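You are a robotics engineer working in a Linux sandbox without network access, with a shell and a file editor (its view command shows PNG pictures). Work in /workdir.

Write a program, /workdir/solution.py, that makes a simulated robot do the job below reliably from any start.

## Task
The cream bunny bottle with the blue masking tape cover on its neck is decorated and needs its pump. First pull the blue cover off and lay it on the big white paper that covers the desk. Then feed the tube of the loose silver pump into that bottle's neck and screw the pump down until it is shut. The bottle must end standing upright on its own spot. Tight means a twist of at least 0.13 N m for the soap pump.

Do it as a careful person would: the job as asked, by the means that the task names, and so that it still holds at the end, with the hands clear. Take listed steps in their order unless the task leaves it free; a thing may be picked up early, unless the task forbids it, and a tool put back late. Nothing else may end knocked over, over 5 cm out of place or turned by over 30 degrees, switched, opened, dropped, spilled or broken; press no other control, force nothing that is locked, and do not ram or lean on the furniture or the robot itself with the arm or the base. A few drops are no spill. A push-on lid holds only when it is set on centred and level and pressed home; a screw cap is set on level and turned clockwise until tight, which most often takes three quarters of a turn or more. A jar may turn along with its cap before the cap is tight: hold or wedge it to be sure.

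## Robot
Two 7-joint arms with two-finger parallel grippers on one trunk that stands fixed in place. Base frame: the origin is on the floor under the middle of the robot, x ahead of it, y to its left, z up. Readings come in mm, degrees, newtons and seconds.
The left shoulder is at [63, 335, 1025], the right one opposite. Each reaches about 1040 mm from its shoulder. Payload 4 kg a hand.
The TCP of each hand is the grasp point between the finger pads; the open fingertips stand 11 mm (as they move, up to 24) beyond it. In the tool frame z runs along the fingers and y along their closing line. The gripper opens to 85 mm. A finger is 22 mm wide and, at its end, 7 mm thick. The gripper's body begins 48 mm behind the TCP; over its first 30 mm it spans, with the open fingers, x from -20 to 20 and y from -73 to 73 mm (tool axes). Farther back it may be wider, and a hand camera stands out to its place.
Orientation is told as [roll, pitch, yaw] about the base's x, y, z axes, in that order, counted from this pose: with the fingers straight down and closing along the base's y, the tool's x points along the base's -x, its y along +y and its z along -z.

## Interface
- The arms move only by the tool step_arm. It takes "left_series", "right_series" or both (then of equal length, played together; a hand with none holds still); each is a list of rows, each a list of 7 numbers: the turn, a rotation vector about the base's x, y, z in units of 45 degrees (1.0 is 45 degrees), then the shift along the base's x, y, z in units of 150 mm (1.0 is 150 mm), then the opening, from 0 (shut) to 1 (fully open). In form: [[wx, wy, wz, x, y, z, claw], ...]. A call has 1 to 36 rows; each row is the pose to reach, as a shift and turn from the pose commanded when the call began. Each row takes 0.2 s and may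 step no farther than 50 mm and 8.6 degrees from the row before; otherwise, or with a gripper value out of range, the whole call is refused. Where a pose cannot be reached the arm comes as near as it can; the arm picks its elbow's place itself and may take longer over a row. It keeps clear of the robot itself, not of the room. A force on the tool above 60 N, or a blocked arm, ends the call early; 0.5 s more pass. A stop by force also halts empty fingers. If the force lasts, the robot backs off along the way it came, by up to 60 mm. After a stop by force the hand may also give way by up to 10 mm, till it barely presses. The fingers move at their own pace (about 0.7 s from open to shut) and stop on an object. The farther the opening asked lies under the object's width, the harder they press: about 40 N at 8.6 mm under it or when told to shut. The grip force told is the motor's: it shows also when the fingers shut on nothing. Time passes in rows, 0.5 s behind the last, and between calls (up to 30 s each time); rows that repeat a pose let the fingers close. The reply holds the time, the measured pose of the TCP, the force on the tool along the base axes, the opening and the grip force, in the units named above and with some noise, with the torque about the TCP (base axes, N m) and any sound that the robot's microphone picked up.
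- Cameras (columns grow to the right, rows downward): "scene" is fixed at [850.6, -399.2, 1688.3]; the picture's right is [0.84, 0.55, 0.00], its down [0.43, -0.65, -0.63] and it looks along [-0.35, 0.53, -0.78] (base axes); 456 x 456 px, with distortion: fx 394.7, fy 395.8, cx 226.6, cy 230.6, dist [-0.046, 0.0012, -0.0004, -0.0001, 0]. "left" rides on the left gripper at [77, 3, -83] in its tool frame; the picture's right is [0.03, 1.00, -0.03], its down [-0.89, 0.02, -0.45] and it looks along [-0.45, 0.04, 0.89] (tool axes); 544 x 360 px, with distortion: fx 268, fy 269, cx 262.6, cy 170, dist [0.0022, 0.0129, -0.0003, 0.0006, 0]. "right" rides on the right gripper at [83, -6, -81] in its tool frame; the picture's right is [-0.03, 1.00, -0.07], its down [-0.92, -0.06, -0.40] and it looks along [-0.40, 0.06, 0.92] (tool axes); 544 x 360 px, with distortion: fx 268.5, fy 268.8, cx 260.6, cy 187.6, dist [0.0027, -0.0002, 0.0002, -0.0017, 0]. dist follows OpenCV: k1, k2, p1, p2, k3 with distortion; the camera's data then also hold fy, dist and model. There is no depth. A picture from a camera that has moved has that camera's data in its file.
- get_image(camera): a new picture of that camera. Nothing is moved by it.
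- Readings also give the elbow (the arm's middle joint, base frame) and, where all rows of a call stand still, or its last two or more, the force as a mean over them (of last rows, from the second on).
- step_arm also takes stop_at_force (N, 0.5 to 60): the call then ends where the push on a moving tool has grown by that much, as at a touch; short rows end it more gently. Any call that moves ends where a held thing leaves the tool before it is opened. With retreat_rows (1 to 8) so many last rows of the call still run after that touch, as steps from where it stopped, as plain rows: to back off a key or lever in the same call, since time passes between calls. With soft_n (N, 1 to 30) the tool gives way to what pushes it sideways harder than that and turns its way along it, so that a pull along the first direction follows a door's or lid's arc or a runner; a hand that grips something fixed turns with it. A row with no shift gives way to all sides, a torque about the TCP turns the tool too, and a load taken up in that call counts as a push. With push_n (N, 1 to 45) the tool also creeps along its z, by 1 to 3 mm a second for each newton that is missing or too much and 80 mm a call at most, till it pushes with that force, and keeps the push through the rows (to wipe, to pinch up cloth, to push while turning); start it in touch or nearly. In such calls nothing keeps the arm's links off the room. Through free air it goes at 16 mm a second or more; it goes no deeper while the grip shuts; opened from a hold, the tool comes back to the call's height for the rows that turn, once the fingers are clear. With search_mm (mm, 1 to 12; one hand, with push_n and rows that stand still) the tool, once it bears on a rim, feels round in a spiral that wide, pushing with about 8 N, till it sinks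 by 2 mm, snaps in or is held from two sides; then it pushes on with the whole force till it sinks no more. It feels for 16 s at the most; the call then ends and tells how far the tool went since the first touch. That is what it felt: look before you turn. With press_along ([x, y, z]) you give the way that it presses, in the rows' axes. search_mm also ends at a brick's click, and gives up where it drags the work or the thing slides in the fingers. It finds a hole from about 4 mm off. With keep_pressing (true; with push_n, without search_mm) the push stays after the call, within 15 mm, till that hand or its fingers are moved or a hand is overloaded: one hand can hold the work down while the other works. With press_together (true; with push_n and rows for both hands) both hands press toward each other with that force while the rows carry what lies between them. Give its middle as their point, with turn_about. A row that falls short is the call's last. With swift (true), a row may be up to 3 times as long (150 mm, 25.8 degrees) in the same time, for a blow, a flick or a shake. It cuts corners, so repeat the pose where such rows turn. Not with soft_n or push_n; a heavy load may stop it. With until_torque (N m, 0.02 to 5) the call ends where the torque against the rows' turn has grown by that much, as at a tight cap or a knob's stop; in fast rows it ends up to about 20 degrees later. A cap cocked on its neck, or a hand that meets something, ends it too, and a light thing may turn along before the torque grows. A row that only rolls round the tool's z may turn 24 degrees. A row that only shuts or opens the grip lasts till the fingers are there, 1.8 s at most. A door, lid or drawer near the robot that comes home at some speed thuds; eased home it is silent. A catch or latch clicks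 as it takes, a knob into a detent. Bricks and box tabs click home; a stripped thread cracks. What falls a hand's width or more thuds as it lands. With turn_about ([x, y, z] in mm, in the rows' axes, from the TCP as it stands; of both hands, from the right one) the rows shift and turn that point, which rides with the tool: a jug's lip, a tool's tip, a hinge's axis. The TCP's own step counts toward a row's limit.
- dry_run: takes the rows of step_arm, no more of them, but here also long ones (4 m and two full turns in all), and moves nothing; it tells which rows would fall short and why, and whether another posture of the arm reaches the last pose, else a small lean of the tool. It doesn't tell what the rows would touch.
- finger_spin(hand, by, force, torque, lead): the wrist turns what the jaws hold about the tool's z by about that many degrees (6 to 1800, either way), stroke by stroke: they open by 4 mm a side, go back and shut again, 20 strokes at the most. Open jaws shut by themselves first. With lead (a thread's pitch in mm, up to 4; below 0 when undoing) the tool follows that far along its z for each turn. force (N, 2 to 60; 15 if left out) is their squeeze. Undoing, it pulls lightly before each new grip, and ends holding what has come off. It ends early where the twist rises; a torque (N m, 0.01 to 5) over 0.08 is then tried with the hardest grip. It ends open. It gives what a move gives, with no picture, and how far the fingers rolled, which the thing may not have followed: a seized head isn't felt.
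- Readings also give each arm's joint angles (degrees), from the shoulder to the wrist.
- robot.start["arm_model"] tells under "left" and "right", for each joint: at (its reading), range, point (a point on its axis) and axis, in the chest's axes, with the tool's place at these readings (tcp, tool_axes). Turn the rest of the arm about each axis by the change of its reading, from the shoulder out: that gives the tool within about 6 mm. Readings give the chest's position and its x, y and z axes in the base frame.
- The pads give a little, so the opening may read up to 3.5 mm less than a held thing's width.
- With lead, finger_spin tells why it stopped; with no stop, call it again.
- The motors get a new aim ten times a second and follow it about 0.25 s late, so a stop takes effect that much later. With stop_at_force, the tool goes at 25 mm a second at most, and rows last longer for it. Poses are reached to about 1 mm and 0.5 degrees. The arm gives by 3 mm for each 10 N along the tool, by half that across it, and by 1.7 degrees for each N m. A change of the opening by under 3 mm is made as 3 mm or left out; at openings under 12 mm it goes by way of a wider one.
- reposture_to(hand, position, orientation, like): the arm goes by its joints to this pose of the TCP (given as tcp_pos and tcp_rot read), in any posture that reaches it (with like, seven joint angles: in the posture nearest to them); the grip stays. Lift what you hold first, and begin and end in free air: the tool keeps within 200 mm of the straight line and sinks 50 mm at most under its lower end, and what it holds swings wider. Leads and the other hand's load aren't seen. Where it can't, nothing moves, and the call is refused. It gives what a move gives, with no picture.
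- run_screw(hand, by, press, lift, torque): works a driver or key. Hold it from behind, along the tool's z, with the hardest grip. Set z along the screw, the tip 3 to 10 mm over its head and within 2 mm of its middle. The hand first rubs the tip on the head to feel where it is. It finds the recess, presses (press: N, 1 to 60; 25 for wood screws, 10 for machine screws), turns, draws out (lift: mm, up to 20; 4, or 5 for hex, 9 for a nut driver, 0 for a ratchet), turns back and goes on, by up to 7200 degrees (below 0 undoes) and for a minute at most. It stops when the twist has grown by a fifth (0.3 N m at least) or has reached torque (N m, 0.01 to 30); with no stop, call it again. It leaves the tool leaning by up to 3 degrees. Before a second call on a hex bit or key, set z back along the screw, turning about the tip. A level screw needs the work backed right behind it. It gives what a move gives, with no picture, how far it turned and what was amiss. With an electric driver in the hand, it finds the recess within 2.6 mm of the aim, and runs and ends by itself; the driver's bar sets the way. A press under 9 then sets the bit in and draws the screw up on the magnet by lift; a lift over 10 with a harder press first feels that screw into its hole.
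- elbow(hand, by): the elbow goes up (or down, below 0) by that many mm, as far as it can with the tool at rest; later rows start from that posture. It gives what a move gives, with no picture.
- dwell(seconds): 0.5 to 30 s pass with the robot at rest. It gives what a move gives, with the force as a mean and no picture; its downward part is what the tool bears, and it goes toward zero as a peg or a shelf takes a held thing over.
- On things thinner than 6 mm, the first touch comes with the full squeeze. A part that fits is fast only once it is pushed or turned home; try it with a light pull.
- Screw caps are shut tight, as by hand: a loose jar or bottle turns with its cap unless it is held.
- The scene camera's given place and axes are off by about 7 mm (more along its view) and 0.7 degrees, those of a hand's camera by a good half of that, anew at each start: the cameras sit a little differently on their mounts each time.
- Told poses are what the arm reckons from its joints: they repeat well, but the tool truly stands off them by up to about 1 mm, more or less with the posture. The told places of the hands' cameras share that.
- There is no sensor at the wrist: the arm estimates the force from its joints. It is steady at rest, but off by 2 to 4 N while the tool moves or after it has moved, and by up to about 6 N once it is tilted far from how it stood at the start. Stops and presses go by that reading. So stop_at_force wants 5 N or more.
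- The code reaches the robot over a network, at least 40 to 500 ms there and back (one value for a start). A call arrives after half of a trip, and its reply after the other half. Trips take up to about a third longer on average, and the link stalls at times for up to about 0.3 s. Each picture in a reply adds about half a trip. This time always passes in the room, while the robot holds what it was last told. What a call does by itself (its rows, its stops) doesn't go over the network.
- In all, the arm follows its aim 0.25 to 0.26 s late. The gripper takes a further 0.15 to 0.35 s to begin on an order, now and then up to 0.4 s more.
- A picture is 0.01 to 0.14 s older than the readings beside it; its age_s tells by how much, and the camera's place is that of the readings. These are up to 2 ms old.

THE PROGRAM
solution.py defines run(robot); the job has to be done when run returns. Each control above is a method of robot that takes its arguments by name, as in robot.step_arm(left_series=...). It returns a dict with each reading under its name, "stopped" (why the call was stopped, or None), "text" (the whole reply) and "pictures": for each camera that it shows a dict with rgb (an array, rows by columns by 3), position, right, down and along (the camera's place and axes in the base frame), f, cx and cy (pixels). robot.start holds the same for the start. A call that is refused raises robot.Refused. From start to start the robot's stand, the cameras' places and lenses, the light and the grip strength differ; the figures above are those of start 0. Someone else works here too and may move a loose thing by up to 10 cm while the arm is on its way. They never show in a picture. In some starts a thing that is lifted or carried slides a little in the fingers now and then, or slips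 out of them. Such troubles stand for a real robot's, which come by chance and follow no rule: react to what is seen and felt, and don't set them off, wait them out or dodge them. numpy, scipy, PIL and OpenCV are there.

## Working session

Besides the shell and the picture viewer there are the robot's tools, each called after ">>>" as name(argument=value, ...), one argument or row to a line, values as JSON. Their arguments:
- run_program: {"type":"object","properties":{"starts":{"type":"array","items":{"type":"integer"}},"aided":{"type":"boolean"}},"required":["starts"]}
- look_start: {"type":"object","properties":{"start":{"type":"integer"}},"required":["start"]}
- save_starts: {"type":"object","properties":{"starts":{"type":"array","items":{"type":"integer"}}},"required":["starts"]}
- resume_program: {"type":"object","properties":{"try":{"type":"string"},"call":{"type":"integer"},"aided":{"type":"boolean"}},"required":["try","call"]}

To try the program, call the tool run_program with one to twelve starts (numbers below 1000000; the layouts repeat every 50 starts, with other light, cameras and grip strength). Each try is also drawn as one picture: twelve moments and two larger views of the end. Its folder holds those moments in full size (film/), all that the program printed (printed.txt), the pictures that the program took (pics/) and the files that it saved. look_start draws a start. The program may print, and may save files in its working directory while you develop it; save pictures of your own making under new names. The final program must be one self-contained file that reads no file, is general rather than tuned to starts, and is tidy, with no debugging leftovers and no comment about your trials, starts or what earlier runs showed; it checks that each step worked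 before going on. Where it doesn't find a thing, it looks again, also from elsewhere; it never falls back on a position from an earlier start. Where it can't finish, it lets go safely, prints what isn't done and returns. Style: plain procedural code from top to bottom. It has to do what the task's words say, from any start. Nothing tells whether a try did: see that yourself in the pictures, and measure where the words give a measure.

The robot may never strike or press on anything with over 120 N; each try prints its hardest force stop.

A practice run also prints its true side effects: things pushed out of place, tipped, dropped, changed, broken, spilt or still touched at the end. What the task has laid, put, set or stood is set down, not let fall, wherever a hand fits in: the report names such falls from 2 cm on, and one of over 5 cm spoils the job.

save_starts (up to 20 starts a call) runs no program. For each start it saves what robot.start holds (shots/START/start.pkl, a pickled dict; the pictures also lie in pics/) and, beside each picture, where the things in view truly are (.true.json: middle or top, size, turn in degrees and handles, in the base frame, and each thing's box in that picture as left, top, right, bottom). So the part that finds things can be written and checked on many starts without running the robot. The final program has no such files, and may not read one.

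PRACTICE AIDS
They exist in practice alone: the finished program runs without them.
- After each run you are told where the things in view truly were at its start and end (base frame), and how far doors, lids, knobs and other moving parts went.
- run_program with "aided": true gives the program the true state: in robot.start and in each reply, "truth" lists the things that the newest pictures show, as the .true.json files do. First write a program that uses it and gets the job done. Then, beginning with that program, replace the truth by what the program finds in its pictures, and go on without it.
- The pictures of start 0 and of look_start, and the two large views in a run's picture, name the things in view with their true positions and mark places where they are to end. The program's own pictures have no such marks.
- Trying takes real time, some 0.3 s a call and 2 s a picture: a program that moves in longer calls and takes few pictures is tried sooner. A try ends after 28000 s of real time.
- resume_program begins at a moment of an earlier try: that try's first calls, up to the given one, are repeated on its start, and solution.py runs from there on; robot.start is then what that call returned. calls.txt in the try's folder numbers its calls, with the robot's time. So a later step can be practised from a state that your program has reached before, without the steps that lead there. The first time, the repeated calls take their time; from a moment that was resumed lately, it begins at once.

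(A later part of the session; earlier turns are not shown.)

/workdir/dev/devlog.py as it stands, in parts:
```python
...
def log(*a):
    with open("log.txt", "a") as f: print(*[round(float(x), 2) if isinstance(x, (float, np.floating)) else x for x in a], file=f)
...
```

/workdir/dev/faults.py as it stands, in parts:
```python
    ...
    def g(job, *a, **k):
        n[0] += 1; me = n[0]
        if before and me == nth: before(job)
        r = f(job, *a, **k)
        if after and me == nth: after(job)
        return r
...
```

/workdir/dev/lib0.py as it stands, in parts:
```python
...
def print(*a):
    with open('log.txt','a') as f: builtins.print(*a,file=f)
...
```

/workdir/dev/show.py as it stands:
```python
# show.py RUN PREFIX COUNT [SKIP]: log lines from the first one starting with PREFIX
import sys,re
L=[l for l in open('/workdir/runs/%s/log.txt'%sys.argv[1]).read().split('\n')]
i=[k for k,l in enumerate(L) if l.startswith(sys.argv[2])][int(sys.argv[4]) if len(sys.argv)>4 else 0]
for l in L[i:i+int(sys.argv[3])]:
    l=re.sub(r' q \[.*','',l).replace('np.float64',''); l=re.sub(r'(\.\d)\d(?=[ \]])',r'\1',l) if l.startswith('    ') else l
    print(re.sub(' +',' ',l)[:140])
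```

```bash
cd /workdir && ls runs | tail -15 && cat runs/028_start72/printed.txt | head -20 && grep -n -E "^(STROKE|standing|turned|twists|stroke|mouth|depth|left|survey|TROUBLE)" runs/028_start72/log.txt | cut -c1-260 | head -110
```

```text
026_start99
027_start88
027_start92
028_start14
028_start64
028_start67
028_start69
028_start71
028_start72
028_start82
028_start86
028_start88
028_start92
028_start94
028_start99
FAULT none
Trying again, as the pump does not come tight
Trying again, as the pump does not come tight
Stopped, as the pump does not come tight. Not done: screwing the pump shut; leaving the bottle upright on its spot; the last check of the cover.
1:TROUBLE fault none
49:survey [792.11  38.75 725.95] 1.0 [-141.51 -177.29   15.35] | err [ 2.11 -1.25 -0.58] tilt 0 | err [ 0.42 -0.54 -1.74] axis err [ 0.01  0.92 -0.  ] yaw -95.0 tilt 89 h 15.1 pl -0.0 btilt 0 byaw -96.0 231.3
50:left 0.0
123:stroke 36 0 0 [   7.    8.    8.    8.    6.    3.    0.    0.    0.    0.    0.    1.    5.   61.  164.  258.  279.  255.  273.  273.  205.  116.   44.    4.    0.    0.  311.  846. 1381. 1915. 2446. 2972.]
133:mouth [ 0.64  2.26 -4.38] 0.68 | err [ 0.75  1.01 -4.96] tilt 0
182:depth [ 0.52  0.77 10.13]
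187:depth [-1.87 -0.95  0.93] | err [-0.13 -0.94 -0.87] axis err [ 0.5   0.25 -0.  ] yaw 49.0 tilt 0 h 141.8 pl -0.0 btilt 0 byaw -95.0
189:turned 18.08 0.15 -0.15 [-2.7, 0.1, 0.9] 54.1
191:turned 35.68 0.29 0.18 [-3.2, 0.3, 1.1] 53.6
196:standing [-1.78 -0.94  2.4 ] 0.6 0.94 1.59 | err [-1.03 -0.93  0.6 ] axis err [ 0.07  0.16 -0.  ] yaw 14.0 tilt 0 h 141.8 pl -0.0 btilt 0 byaw -95.0
197:STROKE 0 37.27 35.68
200:depth [-1.77 -0.94  2.4 ]
204:depth [-2.33 -1.19  2.23] | err [-0.59 -0.18  0.43] axis err [-0.52 -0.05 -0.  ] yaw 12.0 tilt 0 h 141.8 pl -0.0 btilt 0 byaw -95.0
206:turned 17.29 0.17 -0.26 [-2.2, 0.1, 0.2] 32.0
208:turned 34.99 0.09 -0.21 [-1.9, -1.3, 1.6] 30.8
213:standing [-1.53 -1.4   2.11] 0.63 0.92 1.47 | err [-0.78 -1.39  1.31] axis err [ 0.09  0.03 -0.  ] yaw -23.0 tilt 0 h 140.8 pl -0.0 btilt 0 byaw -95.0
214:STROKE 0 36.46 34.99
224:standing [-2.29 -0.79  1.05] 0.6 0.79 3.28 | err [-1.55 -0.78  1.24] axis err [ 0.51 -0.4  -0.  ] yaw -120.0 tilt 0 h 139.8 pl -0.0 btilt 0 byaw -95.0
228:turned 148.11 0.27 -0.38 [-3.3, -0.8, 1.6] 32.0
230:turned 165.93 0.26 -0.19 [-3.0, -0.8, 0.1] 31.3
235:standing [-0.95 -1.89  0.41] 0.62 0.93 1.55 | err [-0.21 -1.88  0.61] axis err [ 0.18 -0.14 -0.  ] yaw -156.0 tilt 0 h 139.8 pl -0.0 btilt 0 byaw -95.0
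236:STROKE 0 167.48 165.93
240:turned 185.21 0.19 -0.05 [-1.4, -1.2, 1.6] 31.6
242:turned 203.37 0.07 -0.12 [0.1, 0.8, 1.1] 32.0
247:standing [-1.21 -1.7   0.11] 0.58 0.84 3.31 | err [-0.46 -0.17  0.31] axis err [0.3  0.41 0.  ] yaw 166.0 tilt 0 h 140.8 pl -0.0 btilt 0 byaw -95.0
248:STROKE 0 206.67 203.37
252:turned 224.46 0.23 -0.28 [-3.0, 0.9, 2.5] 31.3
254:turned 242.72 0.33 -0.31 [-2.4, -0.1, 1.4] 31.7
259:standing [-1.61 -1.78 -0.67] 0.58 0.62 0.03 | err [-0.86 -1.77  0.52] axis err [ 0.37 -0.04 -0.  ] yaw 130.0 tilt 0 h 138.8 pl -0.0 btilt 0 byaw -95.0
260:STROKE 0 242.75 242.72
264:turned 260.85 0.27 -0.25 [-2.5, -0.5, 0.2] 31.8
266:turned 279.15 0.13 -0.03 [-2.8, -0.2, 0.3] 31.8
271:standing [-1.21 -1.75 -0.49] 0.59 0.71 0.8 | err [-0.47 -0.74  0.71] axis err [ 0.34 -0.29 -0.  ] yaw 93.0 tilt 0 h 139.8 pl -0.0 btilt 0 byaw -95.0
272:STROKE 0 279.95 279.15
276:turned 297.82 -0.11 -0.02 [-1.4, 0.0, 0.7] 31.1
278:turned 315.88 -0.11 -0.06 [-0.2, 0.9, 1.7] 31.5
283:standing [-0.54 -2.07 -0.72] 0.58 0.86 0.95 | err [ 0.2  -2.06  1.48] axis err [ 0.1   0.21 -0.  ] yaw 56.0 tilt 0 h 137.8 pl -0.0 btilt 0 byaw -95.0
284:STROKE 0 316.83 315.88
289:turned 324.82 0.28 -0.56 [-2.2, 0.0, 1.2] 31.5
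291:turned 327.13 -0.39 0.31 [-2.0, 1.3, 0.6] 31.3
292:twists [ 0.33  0.42  0.15  0.26 -0.13 -0.13  0.05  0.26]
294:twists [-0.2  -0.03 -0.17 -0.06 -0.16 -0.02 -0.17 -0.04]
299:standing [-1.65 -1.23 -0.98] 0.59 0.87 -2.7 | err [-0.42 -1.22  1.22] axis err [-0.05 -0.14  0.  ] yaw 49.0 tilt 0 h 137.8 pl -0.0 btilt 0 byaw -96.0
300:STROKE 0.26 324.42 327.13
305:turned 326.08 0.22 -0.2 [-2.9, 1.1, 1.6] 32.0
307:turned 328.57 -0.65 0.63 [0.1, 2.5, 1.4] 31.4
308:twists [0.59 0.64 0.61 0.59 0.47 0.45 0.63 0.69]
310:twists [-0.4  -0.24 -0.43 -0.25 -0.39 -0.23 -0.46 -0.26]
315:standing [-2.47 -1.27 -0.79] 0.59 0.87 -2.18 | err [-0.24 -1.26  0.41] axis err [-0.21  0.11  0.  ] yaw 48.0 tilt 1 h 139.8 pl -0.0 btilt 1 byaw -97.0
316:STROKE 0.92 326.39 328.57
320:turned 306.87 0.14 -0.62 [-2.1, 1.1, -0.1] 31.6
321:depth [-2.37 -1.18 -0.77]
324:depth [-2.17 -1.17 -0.75] | err [ 0.05 -1.16  0.45] axis err [-0.3  0.   0. ] yaw 67.0 tilt 1 h 139.8 pl -0.0 btilt 1 byaw -97.0
326:turned 17.32 -0.15 -0.2 [0.7, 1.1, 0.0] 31.3
329:turned 20.52 0.07 -0.54 [-1.2, 1.2, 0.4] 31.4
331:turned 22.89 -0.62 0.55 [-1.5, 2.1, -0.6] 31.7
332:twists [ 0.53  0.65  0.52  0.61  0.17  0.26 -0.14  0.08]
334:twists [-0.42 -0.23 -0.42 -0.24 -0.37 -0.24 -0.37 -0.23]
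339:standing [-3.24 -0.34 -0.18] 0.57 0.88 -3.19 | err [-0.01 -1.33  1.02] axis err [ 0.12 -0.49 -0.  ] yaw 47.0 tilt 1 h 139.8 pl -0.0 btilt 1 byaw -98.0
340:STROKE 0.65 19.7 22.89
344:turned -0.09 0.48 -0.52 [-3.5, 0.7, 1.3] 32.2
345:depth [-3.11  0.35 -0.5 ]
349:depth [-3.02  0.16 -0.5 ] | err [-0.8  -0.83  0.7 ] axis err [ 0.35 -0.18 -0.  ] yaw 67.0 tilt 1 h 139.8 pl -0.0 btilt 1 byaw -98.0
352:turned 12.8 0.26 0.07 [-3.4, 0.9, 1.0] 31.2
354:turned 16.39 0.11 -0.03 [-2.7, 1.1, 1.2] 31.6
355:twists [-0.1  -0.18  0.   -0.07 -0.09 -0.17 -0.15 -0.27]
357:twists [-0.02 -0.38  0.   -0.39 -0.04 -0.38 -0.04 -0.37]
362:standing [-2.45 -0.28 -1.2 ] 0.58 0.87 0.76 | err [ 0.78 -1.27 -0.  ] axis err [-0.38 -0.04  0.  ] yaw 50.0 tilt 1 h 139.8 pl -0.0 btilt 1 byaw -98.0
363:STROKE 0.07 17.15 16.39
368:turned 21.96 0.1 -0.3 [-1.9, 0.8, 1.0] 31.7
370:turned 24.32 -0.5 0.22 [-0.9, 2.3, 2.3] 31.4
371:twists [0.19 0.46 0.19 0.5  0.06 0.32 0.2  0.52]
373:twists [-0.25 -0.2  -0.23 -0.19 -0.25 -0.2  -0.24 -0.22]
378:standing [-3.53 -0.45 -0.61] 0.58 0.87 -3.3 | err [ 0.69 -1.44  0.59] axis err [-0.05 -0.44 -0.  ] yaw 46.0 tilt 1 h 139.8 pl -0.0 btilt 1 byaw -99.0
379:STROKE 0.53 21.02 24.32
383:turned 1.11 0.25 -0.15 [-1.1, 1.7, 1.5] 31.9
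384:depth [-3.82 -0.45 -0.85]
388:depth [-3.52 -0.35 -0.85] | err [-0.82 -0.82  0.36] axis err [-0.61  0.05  0.01] yaw 65.0 tilt 1 h 139.8 pl -0.0 btilt 1 byaw -99.0
390:turned 17.36 0.04 -0.05 [-0.7, 0.1, 1.2] 31.4
393:turned 21.65 0.23 -0.32 [-2.6, 0.7, 1.0] 32.1
395:turned 24.02 -0.67 0.63 [1.0, 2.0, 0.9] 31.2
396:twists [ 0.64  0.7   0.12  0.2  -0.03  0.12  0.26  0.75]
398:twists [-0.28 -0.14 -0.32 -0.15 -0.34 -0.12 -0.3  -0.14]
403:standing [-5.28  0.7  -0.49] 0.6 0.87 -2.57 | err [-0.57 -0.77  0.72] axis err [-0.34  0.12  0.01] yaw 44.0 tilt 1 h 139.8 pl -0.0 btilt 1 byaw -100.0
404:STROKE 0.57 21.45 24.02
408:turned 1.84 0.36 -0.54 [-2.9, 0.3, 1.7] 32.0
409:depth [-5.19  1.01 -0.47]
413:depth [-5.08  0.9  -0.47] | err [-0.39 -1.08  0.74] axis err [-0.2 -0.3  0. ] yaw 64.0 tilt 1 h 139.8 pl -0.0 btilt 1 byaw -100.0
416:turned 11.13 0.29 -0.36 [-3.6, 0.6, 1.8] 31.7
418:turned 14.19 -0.02 0.02 [-0.6, 2.6, 1.2] 32.0
419:twists [ 0.02  0.03 -0.2  -0.06 -0.04  0.08 -0.24 -0.1 ]
421:twists [-0.04 -0.12 -0.04 -0.12 -0.1  -0.13 -0.04 -0.12]
426:standing [-5.49  0.84 -0.76] 0.59 0.87 -0.68 | err [-0.78 -0.15  0.45] axis err [-0.62 -0.27  0.01] yaw 50.0 tilt 1 h 139.8 pl -0.0 btilt 1 byaw -100.0
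427:STROKE 0.02 13.51 14.19
432:turned 20.06 -0.04 -0.34 [-1.0, 0.1, 1.3] 31.7
434:turned 22.24 -0.7 0.35 [0.7, 2.2, 0.4] 31.7
435:twists [0.29 0.58 0.67 0.68 0.65 0.63 0.24 0.28]
437:twists [-0.13 -0.18 -0.17 -0.18 -0.18 -0.18 -0.18 -0.18]
442:standing [-6.62  0.6  -0.27] 0.6 0.87 -2.4 | err [-0.91  0.13  0.94] axis err [-0.12 -0.15  0.  ] yaw 43.0 tilt 1 h 139.8 pl -0.0 btilt 1 byaw -101.0
443:STROKE 0.68 19.84 22.24
447:turned -0.05 0.19 -0.02 [-4.7, 2.2, 0.9] 31.4
448:depth [-6.27  1.07 -0.33]
452:depth [-6.18  1.   -0.31] | err [-0.49 -0.99  0.9 ] axis err [-0.1  -0.58 -0.  ] yaw 63.0 tilt 1 h 139.8 pl -0.0 btilt 1 byaw -101.0
454:turned 17.49 0.06 -0.15 [-2.2, 1.1, 0.2] 31.5
457:turned 21.19 0.19 -0.29 [-2.6, -0.5, -0.2] 31.2
459:turned 23.24 -0.76 0.62 [1.9, 2.6, 0.3] 31.9
460:twists [0.57 0.71 0.24 0.38 0.1  0.13 0.7  0.71]
462:twists [-0.4  -0.05 -0.37 -0.04 -0.43 -0.05 -0.35 -0.05]
467:standing [-8.37  1.84 -1.18] 0.57 0.86 -2.43 | err [ 0.34 -0.15  0.03] axis err [-0.26  0.05  0.  ] yaw 43.0 tilt 1 h 139.8 pl -0.0 btilt 1 byaw -102.0
468:STROKE 0.66 20.81 23.24
```

```bash
cd /workdir && cat > dev/h1.py <<'EOF'
import re,glob,numpy as np,sys
def vec(s): return np.array([float(x) for x in s.split()])
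rows=[]
for d in sorted(glob.glob('runs/0[12]*_start*')):
    try: L=open(d+'/log.txt').read().split('\n')
    except: continue
    sv=[l for l in L if l.startswith('survey')]; mo=[l for l in L if l.startswith('mouth')]
    st=[(i,l) for i,l in enumerate(L) if l.startswith('standing')]; sk=[(i,l) for i,l in enumerate(L) if l.startswith('STROKE')]
    if not(sv and mo and st and sk) or 'err' not in sv[-1]: continue
    v=re.findall(r'\[([^\]]*)\]',sv[-1]); size=float(sv[-1].split(']')[1].split()[0])
    se=vec(v[2]); v=re.findall(r'\[([^\]]*)\]',mo[-1]); dm=vec(v[0]); me=vec(v[1])
    tight=[(i,l) for i,l in sk if float(l.split()[1])>0.3]
    if not tight: continue
    i=tight[0][0]; last=[l for j,l in st if j<i][-1]; first=st[0][1]
    zl=vec(re.findall(r'\[([^\]]*)\]',last)[0]); zf=vec(re.findall(r'\[([^\]]*)\]',first)[0])
    rows.append((se[2],me[2],dm[2],zf[2],zl[2],zf[2]+dm[2],zl[2]+dm[2],float(tight[0][1].split()[2]),len(sk)))
    print(d[5:],size,np.round(rows[-1],1))
r=np.array(rows);np.set_printoptions(precision=2,suppress=True,linewidth=200)
print('surveyerr moutherr dm first last first_s last_s turned n');print(r.mean(0));print(r.std(0));print(r.min(0));print(r.max(0))
EOF
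python3 dev/h1.py | cut -c1-110 | tail -75
```

```text
018_start0 1.11 [ 6.000e-01 -1.000e-01 -7.000e-01 -1.800e+00 -5.500e+00 -2.500e+00
 -6.200e+00  3.603e+02  6.000e+00]
018_start10 1.07 [-3.000e-01 -1.300e+00 -1.000e+00 -1.900e+00 -5.600e+00 -2.900e+00
 -6.600e+00  3.614e+02  5.000e+00]
018_start14 0.96 [ 4.000e-01 -7.000e-01 -1.000e-01 -3.300e+00 -6.100e+00 -3.400e+00
 -6.200e+00  3.639e+02  1.100e+01]
018_start24 0.96 [-2.000e-01 -2.700e+00 -2.500e+00 -1.000e+00 -3.500e+00 -3.500e+00
 -6.000e+00  3.616e+02  5.000e+00]
018_start28 1.11 [ 1.000e-01 -1.700e+00 -7.000e-01 -1.600e+00 -4.500e+00 -2.300e+00
 -5.200e+00  3.616e+02  7.000e+00]
018_start33 0.96 [  0.6  -1.5  -1.   -2.4  -5.8  -3.5  -6.8 360.6   8. ]
018_start49 0.96 [ 4.000e-01 -7.000e-01 -1.000e-01 -1.400e+00 -4.900e+00 -1.500e+00
 -5.100e+00  3.615e+02  6.000e+00]
019_start52 0.99 [ -0.7  -1.8  -1.1  -2.1  -4.9  -3.2  -5.9 360.6   6. ]
019_start53 1.01 [  0.8  -1.6  -2.4  -1.   -3.8  -3.4  -6.2 361.2   5. ]
019_start54 1.0 [  0.8  -1.7  -2.5  -0.7  -4.1  -3.2  -6.6 360.6   6. ]
019_start55 1.0 [  0.7  -2.   -2.8   0.   -4.7  -2.7  -7.5 362.7   5. ]
019_start56 0.99 [ 1.300e+00  3.000e-01 -1.000e+00 -5.000e-01 -4.100e+00 -1.500e+00
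 -5.100e+00  3.617e+02  8.000e+00]
019_start57 1.01 [  1.2  -2.   -3.2  -0.9  -4.6  -4.1  -7.7 360.9   5. ]
019_start58 1.06 [  2.3  -1.   -2.2  -1.8  -6.4  -4.   -8.6 364.5   6. ]
019_start59 0.96 [  0.5  -0.4  -0.9  -1.6  -5.1  -2.4  -6.  366.1   7. ]
019_start61 1.0 [ 3.000e-01  8.000e-01  5.000e-01 -1.900e+00 -5.300e+00 -1.300e+00
 -4.800e+00  3.611e+02  7.000e+00]
019_start62 0.96 [ -0.5  -1.5  -1.   -1.6  -5.3  -2.6  -6.4 363.6   5. ]
019_start63 1.08 [-5.000e-01 -1.500e+00 -9.000e-01 -1.000e-01 -4.200e+00 -1.100e+00
 -5.200e+00  3.621e+02  6.000e+00]
019_start90 1.07 [  0.4  -0.8  -1.2  -1.6  -6.   -2.8  -7.2 362.   13. ]
022_start65 1.12 [  0.4  -1.1  -1.4  -1.4  -5.3  -2.8  -6.8 362.2   6. ]
022_start66 0.96 [ 2.00e-01 -1.50e+00 -1.80e+00 -7.90e+00 -5.10e+00 -9.70e+00 -6.90e+00
  3.59e+02  6.00e+00]
022_start67 1.08 [  1.2  -1.3  -2.5  -1.   -5.4  -3.5  -7.8 360.9   6. ]
022_start70 1.0 [-1.20e+00 -1.60e+00 -3.00e-01 -8.70e+00 -5.40e+00 -9.00e+00 -5.70e+00
  3.62e+02  5.00e+00]
022_start74 0.96 [ 3.000e-01 -1.900e+00 -2.200e+00 -8.000e+00 -3.900e+00 -1.020e+01
 -6.100e+00  3.616e+02  6.000e+00]
022_start75 0.98 [ -0.5  -1.8  -1.3  -1.2  -5.2  -2.6  -6.5 362.7   7. ]
025_start76 1.07 [ 1.200e+00  1.000e-01 -1.100e+00 -1.500e+00 -5.800e+00 -2.700e+00
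 -7.000e+00  3.631e+02  9.000e+00]
025_start77 1.09 [  0.7  -1.5  -2.1 -13.   -5.6 -15.1  -7.8 362.6   6. ]
025_start78 1.11 [-8.000e-01 -1.600e+00  2.000e-01 -1.100e+00 -5.500e+00 -9.000e-01
 -5.300e+00  3.636e+02  7.000e+00]
025_start79 1.1 [  1.2  -2.3  -3.4  -9.7  -4.  -13.2  -7.4 360.8   5. ]
025_start80 1.1 [  0.8  -0.6  -1.4 -10.4  -5.  -11.8  -6.3 362.3   7. ]
025_start81 1.09 [  0.7  -1.   -1.8 -12.   -5.5 -13.8  -7.2 360.9   7. ]
025_start82 1.12 [ -0.6  -1.   -0.4  -1.1  -4.4  -1.5  -4.8 364.6   8. ]
025_start83 0.96 [ 1.300e+00  2.000e-01 -1.200e+00 -7.900e+00 -3.600e+00 -9.000e+00
 -4.800e+00  3.622e+02  1.300e+01]
025_start84 0.97 [  0.8  -1.   -1.9  -1.7  -3.9  -3.6  -5.8 363.    6. ]
025_start85 1.11 [ -1.2  -2.4  -1.3  -0.5  -4.4  -1.8  -5.7 364.8   8. ]
025_start86 1.0 [ 1.000e+00 -2.000e-01 -1.200e+00 -1.200e+00 -5.100e+00 -2.400e+00
 -6.300e+00  3.625e+02  7.000e+00]
025_start87 1.09 [  0.6  -1.4  -1.   -9.5  -5.1 -10.5  -6.1 362.8   6. ]
028_start14 0.96 [-6.000e-01  2.000e-01  8.000e-01 -2.200e+00 -6.100e+00 -1.500e+00
 -5.400e+00  3.637e+02  1.100e+01]
028_start64 0.96 [  0.4  -1.9  -1.3  -1.3  -4.8  -2.6  -6.1 363.7  11. ]
028_start67 1.09 [  1.4  -1.7  -3.   -1.   -4.3  -4.   -7.4 360.4   6. ]
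028_start69 1.09 [-4.000e-01 -5.000e-01 -1.000e-01 -4.000e-01 -4.400e+00 -4.000e-01
 -4.500e+00  3.614e+02  5.000e+00]
028_start71 0.97 [ 8.000e-01  3.000e-01 -6.000e-01 -1.500e+00 -5.300e+00 -2.000e+00
 -5.800e+00  3.612e+02  5.000e+00]
028_start72 1.0 [ -0.6  -5.   -4.4   2.4  -0.8  -2.   -5.2 326.4  90. ]
028_start82 1.12 [ -0.6  -1.7  -1.2  -0.5  -4.5  -1.7  -5.6 363.6   7. ]
028_start86 1.0 [  1.1  -0.9  -0.9  -0.5  -5.   -1.5  -5.9 362.1   8. ]
028_start88 1.1 [ -0.7  -1.4  -0.7  -1.2  -5.2  -1.9  -5.9 361.8   7. ]
028_start92 1.08 [  1.9  -0.5  -2.4   0.   -5.4  -2.4  -7.9 362.    6. ]
028_start94 0.95 [  0.6  -0.4  -1.   -1.   -3.8  -2.   -4.9 363.1   5. ]
028_start99 0.97 [  1.2  -2.8  -2.9  -0.5  -3.6  -3.5  -6.5 361.2   6. ]
surveyerr moutherr dm first last first_s last_s turned n
[  0.38  -1.23  -1.4   -2.7   -4.81  -4.11  -6.22 361.43   8.55]
[ 0.79  0.97  1.04  3.48  0.93  3.64  0.95  5.23 11.92]
[ -1.23  -4.96  -4.38 -12.97  -6.38 -15.11  -8.62 326.39   5.  ]
[  2.26   0.8    0.79   2.4   -0.79  -0.43  -4.48 366.12  90.  ]
```

```bash
cd /workdir && cat > dev/h2.py <<'EOF'
import re,glob,numpy as np,sys
np.set_printoptions(precision=1,suppress=True,linewidth=200)
def vec(s): return np.array([float(x) for x in s.split()])
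A=[];B=[]
for d in sorted(glob.glob('runs/0[12]*_start*')):
    try: L=open(d+'/log.txt').read().split('\n')
    except: continue
    sv=[l for l in L if l.startswith('survey')]; mo=[l for l in L if l.startswith('mouth')]
    de=[l for l in L if l.startswith('depth')]
    if not(sv and mo and len(de)>1) or d<'runs/018': continue
    size=float(sv[-1].split(']')[1].split()[0]); dm=vec(re.findall(r'\[([^\]]*)\]',mo[-1])[0])
    z=[vec(re.findall(r'\[([^\]]*)\]',l)[0])[2]*size+dm[2] for l in de]
    A.append(z[0]);B.append(z[1])
print(np.sort(A));print(np.sort(B))
EOF
python3 dev/h2.py; for r in 92 99; do echo == $r; cat runs/028_start$r/printed.txt; done; python3 dev/show.py 028_start99 "cover (" 62 | cut -c1-150
```

```text
[-2.2 -2.1  4.7  4.9  5.1  5.1  5.1  5.2  5.3  5.4  5.4  5.5  5.6  5.6  5.6  5.7  5.8  5.8  5.8  5.8  5.8  5.9  5.9  5.9  6.1  6.1  6.1  6.2  6.2  6.2  6.6  6.6  7.1  7.2  7.3  7.4  7.4  7.4  7.4
  7.5  7.5  7.6  7.7  8.   8.1  8.4  8.5  8.5  9.   9.1]
[-4.9 -4.5 -4.3 -4.1 -4.1 -4.1 -4.1 -3.9 -3.9 -3.6 -3.6 -3.5 -3.4 -3.4 -3.2 -3.1 -3.1 -3.1 -3.  -3.  -3.  -2.9 -2.9 -2.9 -2.8 -2.8 -2.7 -2.7 -2.7 -2.6 -2.5 -2.5 -2.5 -2.5 -2.4 -2.4 -2.2 -2.2 -2.2
 -2.1 -1.9 -1.9 -1.7 -1.6 -1.5 -1.4 -1.2 -1.  -0.8 -0.7]
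== 92
FAULT none
Trying again, as the cover did not come off in the fingers
Trying again, as the cover did not come off in the fingers
The pump is shut after 362 degrees, with 0.57 N m.
Done.
== 99
FAULT none
Trying again, as the cover did not come off in the fingers
The pump is shut after 361 degrees, with 0.41 N m.
Done.
cover ((-11.776881872205701), (37.0), 45)
 r 168.0 [-42.6 -32.1 330.0] az 36.9 pt 45.2 F [-0.7, -1.6, -1.4] M 0.0 gap 85.1 60 0.1
 r 169.7 [-43.2 -32.2 193.8] az 36.8 pt 44.7 F [1.3, 0.2, 0.5] M -0.1 gap 60.5 60 0.0
 view 21 right
cover seen right [-1.6 -3.28 0. ]
 r 172.2 [-10.3 -9.8 150.1] az 37.4 pt 44.8 F [0.6, 0.4, -1.1] M -0.1 gap 60.5 60 0.2
 r 174.1 [-10.2 -9.8 150.2] az 37.4 pt 44.9 F [-0.6, 0.6, -0.6] M -0.2 gap 34.4 33.9 0.1
 r 175.8 [-10.1 -9.8 150.1] az 37.4 pt 44.9 F [-0.6, 0.5, -0.6] M -0.2 gap 30.4 29.9 0.1
 r 177.4 [-10.1 -9.8 150.1] az 37.4 pt 44.9 F [-0.6, 0.6, -0.6] M -0.2 gap 33.3 32.7 0.1
 r 179.3 [-10.0 -9.8 150.1] az 37.4 pt 44.9 F [-0.5, 0.6, -0.5] M -0.2 gap 29.6 28.7 2.1
 r 180.9 [-10.0 -9.8 150.1] az 37.4 pt 44.9 F [-0.5, 0.5, -0.6] M -0.2 gap 32.3 31.5 0.0
 r 182.8 [ -9.9 -9.8 150.1] az 37.4 pt 44.9 F [-0.6, 0.5, -0.5] M -0.2 gap 29.6 27.5 8.2
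 r 184.3 [ -9.9 -9.8 150.1] az 37.4 pt 45.4 F [0.2, 1.7, -1.4] M -0.3 gap 32.3 31.0 0.1
 r 186.3 [-10.3 -10.3 150.2] az 37.3 pt 45.4 F [-0.9, 0.4, -1.0] M -0.1 gap 29.6 27.0 13.1
 r 188.0 [-10.6 -9.9 153.5] az 37.3 pt 45.3 F [0.3, 0.7, -7.1] M -0.2 gap 29.6 27.0 13.1
 ! heard: pop
 r 189.7 [-10.1 -10.2 158.7] az 37.4 pt 45.3 F [0.1, 0.0, -9.2] M -0.2 gap 29.6 27.0 12.3
 r 191.6 [-10.0 -9.8 162.8] az 37.3 pt 45.4 F [1.4, -0.3, -11.3] M -0.2 gap 29.1 27.0 11.4
 r 193.1 [ -9.8 -9.9 166.7] az 37.3 pt 45.5 F [1.5, -0.3, -11.9] M -0.2 gap 29.1 27.0 11.7
 r 194.6 [-10.0 -9.8 172.6] az 37.4 pt 45.2 F [1.6, -0.5, -9.9] M -0.1 gap 29.1 27.0 11.9
 r 196.3 [ -9.8 -8.7 180.6] az 37.3 pt 45.0 F [0.3, -1.4, -7.5] M -0.2 gap 29.1 27.0 13.1
 r 197.3 [-10.2 -9.6 182.8] az 37.3 pt 45.0 F [0.8, 0.3, 1.7] M -0.1 gap 26.4 27.0 0.0
 ! stopped in row 1 (right hand): the held thing left the tool; the commanded pose is now the measured one
TROUBLE the cover did not come off in the fingers
 r 199.2 [-10.1 -9.6 182.8] az 37.4 pt 45.0 F [0.6, 0.2, 1.5] M -0.1 gap 55.2 55 0.0
 r 201.1 [-41.1 -33.3 222.3] az 37.4 pt 45.0 F [0.6, -0.3, -1.8] M 0.0 gap 55.2 55 0.1
 r 202.7 [-41.0 -33.2 329.6] az 37.4 pt 45.1 F [0.4, 0.5, 0.4] M -0.1 gap 55.2 55 0.0
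 l 204.4 [-3.1 9.6 20.0] az -68.1 pt 24.2 F [2.0, -1.4, -0.4] M -0.0 gap 63.7 63.2 0.1
 l 206.2 [-3.1 9.5 19.9] az -68.1 pt 24.2 F [2.0, -1.5, -0.3] M -0.0 gap 67.5 67.7 0.1
 l 207.5 [-3.7 9.1 20.8] az -67.9 pt 24.0 F [2.3, -1.5, -0.6] M 0.0 gap 67.5 67.7 0.1
 l 209.7 [-4.3 9.3 19.6] az -68.0 pt 24.2 F [1.9, -2.4, -0.6] M 0.0 gap 59.2 0 46.5
cover ((-11.776881872205701), (37.0), 45)
 r 212.1 [-43.3 -32.4 329.5] az 36.8 pt 45.1 F [0.2, -1.0, -1.5] M 0.0 gap 55.2 60 0.1
 r 214.0 [-42.5 -32.0 193.1] az 37.3 pt 44.9 F [1.7, -1.5, -0.2] M 0.1 gap 60.5 60 0.1
 view 22 right
cover seen right [ 1.38 -1.11 0. ]
 r 216.6 [ -7.9 -7.3 150.6] az 36.8 pt 45.0 F [0.0, 0.4, -1.0] M -0.2 gap 60.5 60 0.1
 r 218.8 [ -7.8 -7.6 151.7] az 36.7 pt 44.9 F [-0.3, 0.0, -1.2] M -0.2 gap 34.4 33.9 0.1
 r 220.7 [ -7.8 -7.6 151.6] az 36.7 pt 44.9 F [-0.4, 0.0, -1.1] M -0.2 gap 30.4 29.9 0.2
 r 222.2 [ -7.7 -7.6 151.5] az 36.7 pt 45.0 F [-0.3, -0.1, -1.1] M -0.1 gap 33.3 32.7 0.0
 r 224.2 [ -7.7 -7.5 151.5] az 36.7 pt 45.0 F [-0.1, -0.1, -1.3] M -0.1 gap 29.1 28.7 0.1
 r 225.7 [ -7.7 -7.5 151.4] az 36.7 pt 45.0 F [-0.1, -0.1, -1.4] M -0.1 gap 32.3 31.5 0.0
 r 227.5 [ -7.7 -7.5 151.5] az 36.7 pt 45.0 F [-0.1, -0.1, -1.3] M -0.1 gap 29.1 27.5 6.5
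 r 229.1 [ -7.7 -7.5 151.4] az 36.7 pt 45.0 F [-0.1, 0.0, -1.4] M -0.1 gap 31.7 30.7 0.0
 r 230.9 [ -7.7 -7.5 151.4] az 36.7 pt 45.0 F [-0.1, -0.1, -1.2] M -0.1 gap 29.1 26.7 13.0
 r 232.6 [ -7.8 -7.8 154.8] az 36.7 pt 45.1 F [1.0, 0.1, -6.3] M -0.1 gap 29.1 26.7 13.3
 r 234.5 [ -6.9 -7.3 159.5] az 36.7 pt 45.2 F [1.6, 0.9, -10.5] M -0.1 gap 29.1 26.7 13.1
 r 236.3 [ -7.0 -7.7 163.4] az 36.8 pt 45.3 F [1.8, -0.2, -10.7] M -0.1 gap 29.1 26.7 13.2
 r 237.8 [ -6.9 -7.8 165.4] az 36.7 pt 45.4 F [2.5, 0.8, -12.9] M -0.3 gap 29.1 26.7 13.1
 r 239.8 [ -7.5 -8.0 173.5] az 36.7 pt 44.9 F [-1.1, 0.6, -1.8] M -0.1 gap 29.1 26.7 12.8
 r 242.3 [ -7.7 -8.1 180.4] az 36.7 pt 45.0 F [1.2, -1.9, -3.4] M -0.0 gap 29.1 26.7 12.9
 r 244.2 [ -7.8 -8.1 186.5] az 36.7 pt 45.0 F [0.1, -0.1, -2.2] M -0.2 gap 29.1 26.7 13.0
 r 245.9 [ -7.5 -8.0 192.4] az 36.7 pt 44.9 F [0.0, 0.5, -2.0] M -0.2 gap 29.1 26.7 12.7
spot 10.12 [ -4. -96. 9.65] 30
 r 248.2 [ -14.2 -101.8 192.5] az 30.4 pt 44.8 F [0.8, -0.7, -2.5] M -0.0 gap 29.1 26.7 13.6
 r 250.4 [ -12.9 -101.3 86.0] az 29.9 pt 45.0 F [1.6, -0.2, -0.5] M -0.0 gap 29.1 26.7 12.9
 r 251.9 [ -14.1 -101.1 42.4] az 29.9 pt 45.1 F [-1.5, 0.4, -0.2] M -0.2 gap 29.1 26.7 12.9
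 r 256.3 [ -13.9 -101.8 23.9] az 30.0 pt 44.9 F [-0.4, -1.0, 0.0] M -0.1 gap 29.1 26.7 13.3
 ! stopped in row 17 (right hand): the force on the tool changed by as much as was asked; the commanded pose now lies on the row's line, as 
 r 258.3 [ -13.6 -101.7 23.8] az 29.9 pt 45.3 F [0.1, -1.0, -1.1] M 0.0 gap 33.6 33.1 0.3
 r 260.1 [ -13.5 -101.6 23.9] az 29.9 pt 45.3 F [0.0, -1.1, -1.0] M 0.0 gap 37.6 37.6 0.2
 r 262.2 [ -13.5 -101.7 23.9] az 29.9 pt 45.2 F [0.0, -1.0, -1.0] M 0.0 gap 55.7 55 0.1
```

```bash
cd /workdir && cat > dev/h3.py <<'EOF'
import re,glob,numpy as np,sys
np.set_printoptions(precision=0,suppress=True,linewidth=200)
def vec(s): return np.array([float(x) for x in s.replace(',',' ').split()])
for d in sorted(sum([glob.glob('runs/%s_start*'%p) for p in sys.argv[1:]],[])):
    try: L=open(d+'/log.txt').read().split('\n')
    except: continue
    for i,l in enumerate(L):
        if l.startswith('cover (('):
            R=[]
            for m in L[i+1:]:
                if m.startswith(('spot','TROUBLE')): break
                if m.strip().startswith('r '):
                    v=re.findall(r'\[([^\]]*)\]',m); g=m.split('gap')[1].split()
                    R.append((vec(v[0])[2],*vec(v[1]),float(g[0]),float(g[2]),float(m.split('pt')[1].split()[0])))
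            R=np.array(R)
            k=np.where(R[:,5]>4)[0]
            if not len(k): continue
            z0=R[k[0],0]; P=R[k[0]:]; P=P[P[:,0]>z0+1.5]
            if not len(P): continue
            print(d[5:],'pt%.0f'%P[0,6],'grip %.0f'%P[0,5],'OK ' if m.startswith('spot') else 'BAD',' '.join('%d:%d'%(round(p[0]-z0),round(-p[3])) for p in P[:9]))
EOF
python3 dev/h3.py 019 025 027 028
```

```text
(no output)
```

```bash
cd /workdir && grep -n "^cover" runs/028_start99/log.txt | head -3; sed -i "s/l.startswith('cover ((')/l.startswith('cover (')/" dev/h3.py; python3 dev/h3.py 019 025 027 028
```

```text
54:cover seen right [-0.31 -0.58  0.  ]
57:cover seen right [-0.19 -0.13  0.  ]
60:cover seen right [-0.11  0.37  0.  ]Traceback (most recent call last):
  File "/workdir/dev/h3.py", line 14, in <module>
    R.append((vec(v[0])[2],*vec(v[1]),float(g[0]),float(g[2]),float(m.split('pt')[1].split()[0])))
                                                  ~~~~~^^^^^^
ValueError: could not convert string to float: '[37'
```

```bash
cd /workdir && python3 dev/h3.py 025 027 028
```

```text
Traceback (most recent call last):
  File "/workdir/dev/h3.py", line 14, in <module>
    R.append((vec(v[0])[2],*vec(v[1]),float(g[0]),float(g[2]),float(m.split('pt')[1].split()[0])))
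                                                  ~~~~~^^^^^^
ValueError: could not convert string to float: '[30'
```

```bash
cd /workdir && python3 dev/h3.py 027 028; cat > /tmp/p.py <<'EOF'
s=open('/workdir/dev/h3.py').read()
s=s.replace("float(g[2])","(float(g[2]) if g[1]!='q' else 20*(float(g[0])<35))")
open('/workdir/dev/h3.py','w').write(s)
EOF
python3 /tmp/p.py; python3 dev/h3.py 019 025
```

```text
027_start88 pt45 grip 27 OK  5:0 10:1 17:2 23:0 28:1 35:0 41:0
027_start92 pt45 grip 16 BAD 3:2 8:6 12:8 14:9 15:9 16:9 26:2
027_start92 pt45 grip 16 OK  3:3 8:6 11:9 13:10 15:10 15:10 16:10 17:10 17:9
028_start14 pt45 grip 13 BAD 4:7 9:10 12:11 13:12 14:12 15:12 16:12 18:11 18:11
028_start64 pt45 grip 14 OK  3:2 8:6 11:7 12:7 13:7 15:7 16:7 17:7 18:7
028_start67 pt45 grip 12 OK  5:1 12:0 18:1 24:1 30:0 36:1 41:2
028_start69 pt45 grip 10 OK  3:6 8:9 12:12 14:12 15:12 16:11 16:12 17:12 18:11
028_start71 pt45 grip 14 OK  4:3 8:6 12:8 15:9 16:9 18:9 19:8 20:8 21:8
028_start72 pt45 grip 15 OK  2:8 6:11 8:11 9:11 10:12 10:12 11:11 11:11 12:11
028_start82 pt45 grip 12 OK  7:-3 12:-2 18:-3 24:-2 30:-2 36:-2 42:-3
028_start86 pt45 grip 15 OK  5:-1 12:0 18:0 24:0 30:-1 36:-1
028_start88 pt45 grip 12 OK  6:0 12:1 18:1 24:1 29:0 36:0
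028_start92 pt45 grip 11 BAD 4:2 9:6 19:-4
028_start92 pt45 grip 13 BAD 4:2 8:6 11:8 18:5 28:-4
028_start92 pt45 grip 16 OK  3:3 7:6 10:8 12:9 14:11 14:10 16:10 17:10 17:10
028_start94 pt45 grip 12 OK  3:4 6:6 8:5 8:6 9:6 9:6 9:6 10:6 10:6
028_start99 pt45 grip 13 BAD 3:7 9:9 13:11 17:12 22:10 30:8 33:-2
028_start99 pt45 grip 13 OK  3:6 8:10 12:11 14:13 22:2 29:3 35:2 41:2
019_start52 pt45 grip 20 OK  3:5 7:8 8:8 9:8 10:8 10:8 11:8 12:8 13:8
019_start53 pt45 grip 20 OK  8:-1 12:0 19:0 24:0 31:-1 37:-1
019_start54 pt45 grip 20 OK  4:6 8:7 8:9 9:9 10:9 10:8 11:8 12:8 12:8
019_start55 pt45 grip 20 OK  3:6 8:10 9:12 10:11 12:12 12:11 13:10 14:10 14:10
019_start56 pt45 grip 20 OK  3:7 7:10 8:11 8:10 9:10 9:10 10:10 11:10 12:11
019_start57 pt45 grip 20 OK  5:0 12:2 18:2 23:2 30:2 36:2 41:1
019_start58 pt45 grip 20 OK  6:1 12:2 18:2 24:2 30:1 36:1
019_start59 pt45 grip 20 OK  2:6 3:7 3:6 3:7 3:7 4:7 4:6 5:6 5:6
019_start61 pt45 grip 20 OK  6:-1 12:0 18:-2 24:-1 30:-1 36:0 42:1
019_start62 pt45 grip 20 OK  6:-1 13:0 18:-1 24:1 31:-1 36:-1 42:0
019_start63 pt45 grip 20 OK  6:-2 12:1 18:1 24:1 30:2 36:2
019_start90 pt45 grip 20 OK  4:-2 10:0 18:0 23:-1 29:1 35:0 41:0
025_start76 pt45 grip 20 BAD 5:3 12:4 19:3 24:2 30:4 37:1 36:1
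025_start77 pt45 grip 20 OK  6:-3 12:-2 18:-3 24:0 30:-1 36:-2
025_start78 pt45 grip 20 OK  6:2 13:4 18:1 24:1 30:1 36:3
025_start79 pt45 grip 20 OK  5:0 11:1 17:-2 23:-2 29:-1 35:-1 41:-1
025_start80 pt45 grip 20 OK  6:2 12:2 19:0 24:0 30:0 36:-1
025_start81 pt45 grip 20 OK  7:0 13:0 19:0 25:0 30:0 36:1
025_start82 pt45 grip 20 BAD 7:-3 11:-1 18:-1 24:-1 29:-1 36:-1 42:-2 42:-2
025_start83 pt45 grip 20 OK  7:-1 12:1 19:0 24:0 30:1 36:1
025_start84 pt45 grip 20 OK  6:1 11:1 18:2 25:1 30:1 36:2 42:3
025_start85 pt45 grip 20 OK  5:1 11:2 17:2 23:1 30:1 35:1 42:2
025_start86 pt45 grip 20 OK  6:-3 12:-2 19:-2 25:-1 30:-2 37:-2
025_start87 pt45 grip 20 OK  6:3 12:1 19:3 24:2 30:2 36:2
```

```bash
cd /workdir && cat runs/028_start14/printed.txt; python3 dev/show.py 028_start14 "cover (" 50 | cut -c1-110 | tail -38; cat dev/sub.py
```

```text
FAULT covertop
Trying again, as the cover slipped out of the fingers
The pump is shut after 364 degrees, with 1.14 N m.
Done.
 r 165.4 [ -8.4 -6.4 152.8] az 36.1 pt 45.3 F [1.4, -0.3, -6.7] M -0.1 gap 29.9 27.7 13.4
 ! heard: pop
 r 166.9 [ -7.7 -6.4 157.6] az 36.1 pt 45.3 F [1.2, -0.4, -10.0] M -0.1 gap 29.9 27.7 13.3
 r 168.3 [ -7.9 -6.5 160.7] az 36.1 pt 45.5 F [1.6, 0.2, -11.3] M -0.2 gap 29.9 27.7 13.2
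 r 169.7 [ -8.4 -6.5 162.2] az 36.0 pt 45.4 F [2.7, -0.2, -11.7] M -0.1 gap 29.9 27.7 13.4
 r 170.6 [ -8.5 -6.9 163.1] az 35.9 pt 45.4 F [2.9, -0.2, -11.6] M -0.0 gap 29.9 27.7 13.2
 r 171.5 [ -8.7 -6.2 164.2] az 35.9 pt 45.4 F [3.0, -0.4, -11.6] M -0.0 gap 29.9 27.7 13.4
 r 172.4 [ -9.0 -6.3 164.9] az 35.9 pt 45.4 F [2.9, -0.2, -11.6] M -0.0 gap 29.9 27.7 13.4
 r 173.3 [ -8.4 -6.1 166.6] az 36.0 pt 45.4 F [0.3, 0.1, -11.2] M -0.1 gap 29.9 27.7 13.3
 r 174.4 [ -9.1 -6.5 167.4] az 36.1 pt 45.4 F [0.7, 0.3, -11.1] M -0.1 gap 29.9 27.7 13.5
 r 175.2 [ -8.3 -6.3 168.6] az 36.2 pt 45.4 F [-0.2, 0.3, -11.4] M -0.2 gap 29.9 27.7 13.6
 r 176.2 [ -8.8 -6.6 169.0] az 36.2 pt 45.5 F [0.3, 0.5, -11.2] M -0.2 gap 29.9 27.7 13.4
 r 177.1 [ -8.4 -6.2 170.5] az 36.2 pt 45.5 F [0.1, 0.7, -11.7] M -0.2 gap 29.9 27.7 13.3
 r 177.9 [ -8.5 -6.0 171.7] az 36.2 pt 45.5 F [-1.1, 0.5, -11.1] M -0.2 gap 29.9 27.7 13.4
 r 179.7 [ -9.2 -7.1 177.7] az 36.2 pt 44.9 F [0.3, 0.5, -0.1] M -0.1 gap 29.9 27.7 13.3
 r 182.0 [ -8.1 -6.1 187.9] az 36.2 pt 44.9 F [0.4, 0.9, -0.5] M -0.1 gap 29.9 27.7 12.9
 r 183.6 [-18.9 -31.1 187.3] az 36.1 pt 44.9 F [0.1, 0.5, -0.4] M -0.2 gap 29.9 27.7 13.6
TROUBLE injected drop at [-18.91 -31.15 187.34]
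 r 186.1 [-18.8 -31.2 187.2] az 36.1 pt 44.9 F [-0.2, 0.2, 1.1] M -0.1 gap 60.4 60 0.0
 ! heard: thud
 r 188.3 [-18.7 -31.1 187.4] az 36.2 pt 44.9 F [-0.2, 0.2, 1.1] M -0.1 gap 0.0 0 39.1
spot 10.11 [ -4. -96. 9.58] 30
 r 191.0 [ -13.5 -101.5 187.6] az 30.0 pt 44.9 F [0.0, -0.1, -0.7] M -0.0 gap 0.0 0 39.0
 r 192.9 [ -14.0 -101.1 85.7] az 30.0 pt 45.0 F [1.3, -0.1, -0.8] M 0.0 gap 0.0 0 39.2
TROUBLE the cover slipped out of the fingers
 r 195.7 [ -13.4 -102.1 85.9] az 30.0 pt 45.0 F [0.8, 0.6, -0.6] M -0.1 gap 55.6 55 0.1
 r 197.4 [ -47.6 -121.3 124.8] az 30.0 pt 45.0 F [0.6, 0.8, 0.2] M 0.0 gap 55.6 55 0.1
 r 198.5 [ -47.6 -121.5 190.7] az 30.0 pt 45.1 F [0.4, 0.3, -0.8] M 0.0 gap 55.6 55 0.0
 r 200.0 [ -47.8 -121.8 329.3] az 30.0 pt 45.2 F [0.5, -1.0, -0.5] M 0.0 gap 55.6 55 0.1
 r 201.9 [ -47.4 -121.7 329.5] az 30.0 pt 45.1 F [0.8, -1.0, 0.3] M 0.0 gap 85.2 85 0.1
 r 204.2 [-220.0 -200.3 448.6] az 29.8 pt 55.0 F [-0.4, 0.5, 0.2] M -0.2 gap 85.2 85 0.1
 view 22 right
 r 207.5 [-319.5 -220.8 483.1] az 7.1 pt 50.4 F [0.5, -0.9, -0.1] M 0.0 gap 85.2 85 0.0
 r 210.7 [-379.8 -230.2 483.5] az 8.1 pt 32.0 F [1.2, -0.3, 0.7] M 0.0 gap 85.2 85 0.1
 view 23 right
 r 215.3 [-412.6 -381.6 473.0] az -22.5 pt 66.2 F [1.2, -1.3, 0.0] M -0.1 gap 85.2 85 0.0
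 r 218.3 [-428.0 -399.0 472.7] az 61.0 pt 69.5 F [-1.0, 0.2, -0.5] M -0.0 gap 85.2 85 0.0
 r 222.7 [-359.6 -509.5 473.0] az 40.1 pt 30.1 F [0.2, 1.8, -1.3] M -0.4 gap 85.2 85 0.1
def sub(f,*pairs):
    s=open(f).read()
    for a,b in zip(pairs[::2],pairs[1::2]):
        assert a in s,(f,a); s=s.replace(a,b)
    open(f,'w').write(s)
def between(f,a,b,new):
    s=open(f).read(); i=s.index(a); j=s.index(b,i) if b else len(s); open(f,'w').write(s[:i]+new+s[j:])
```

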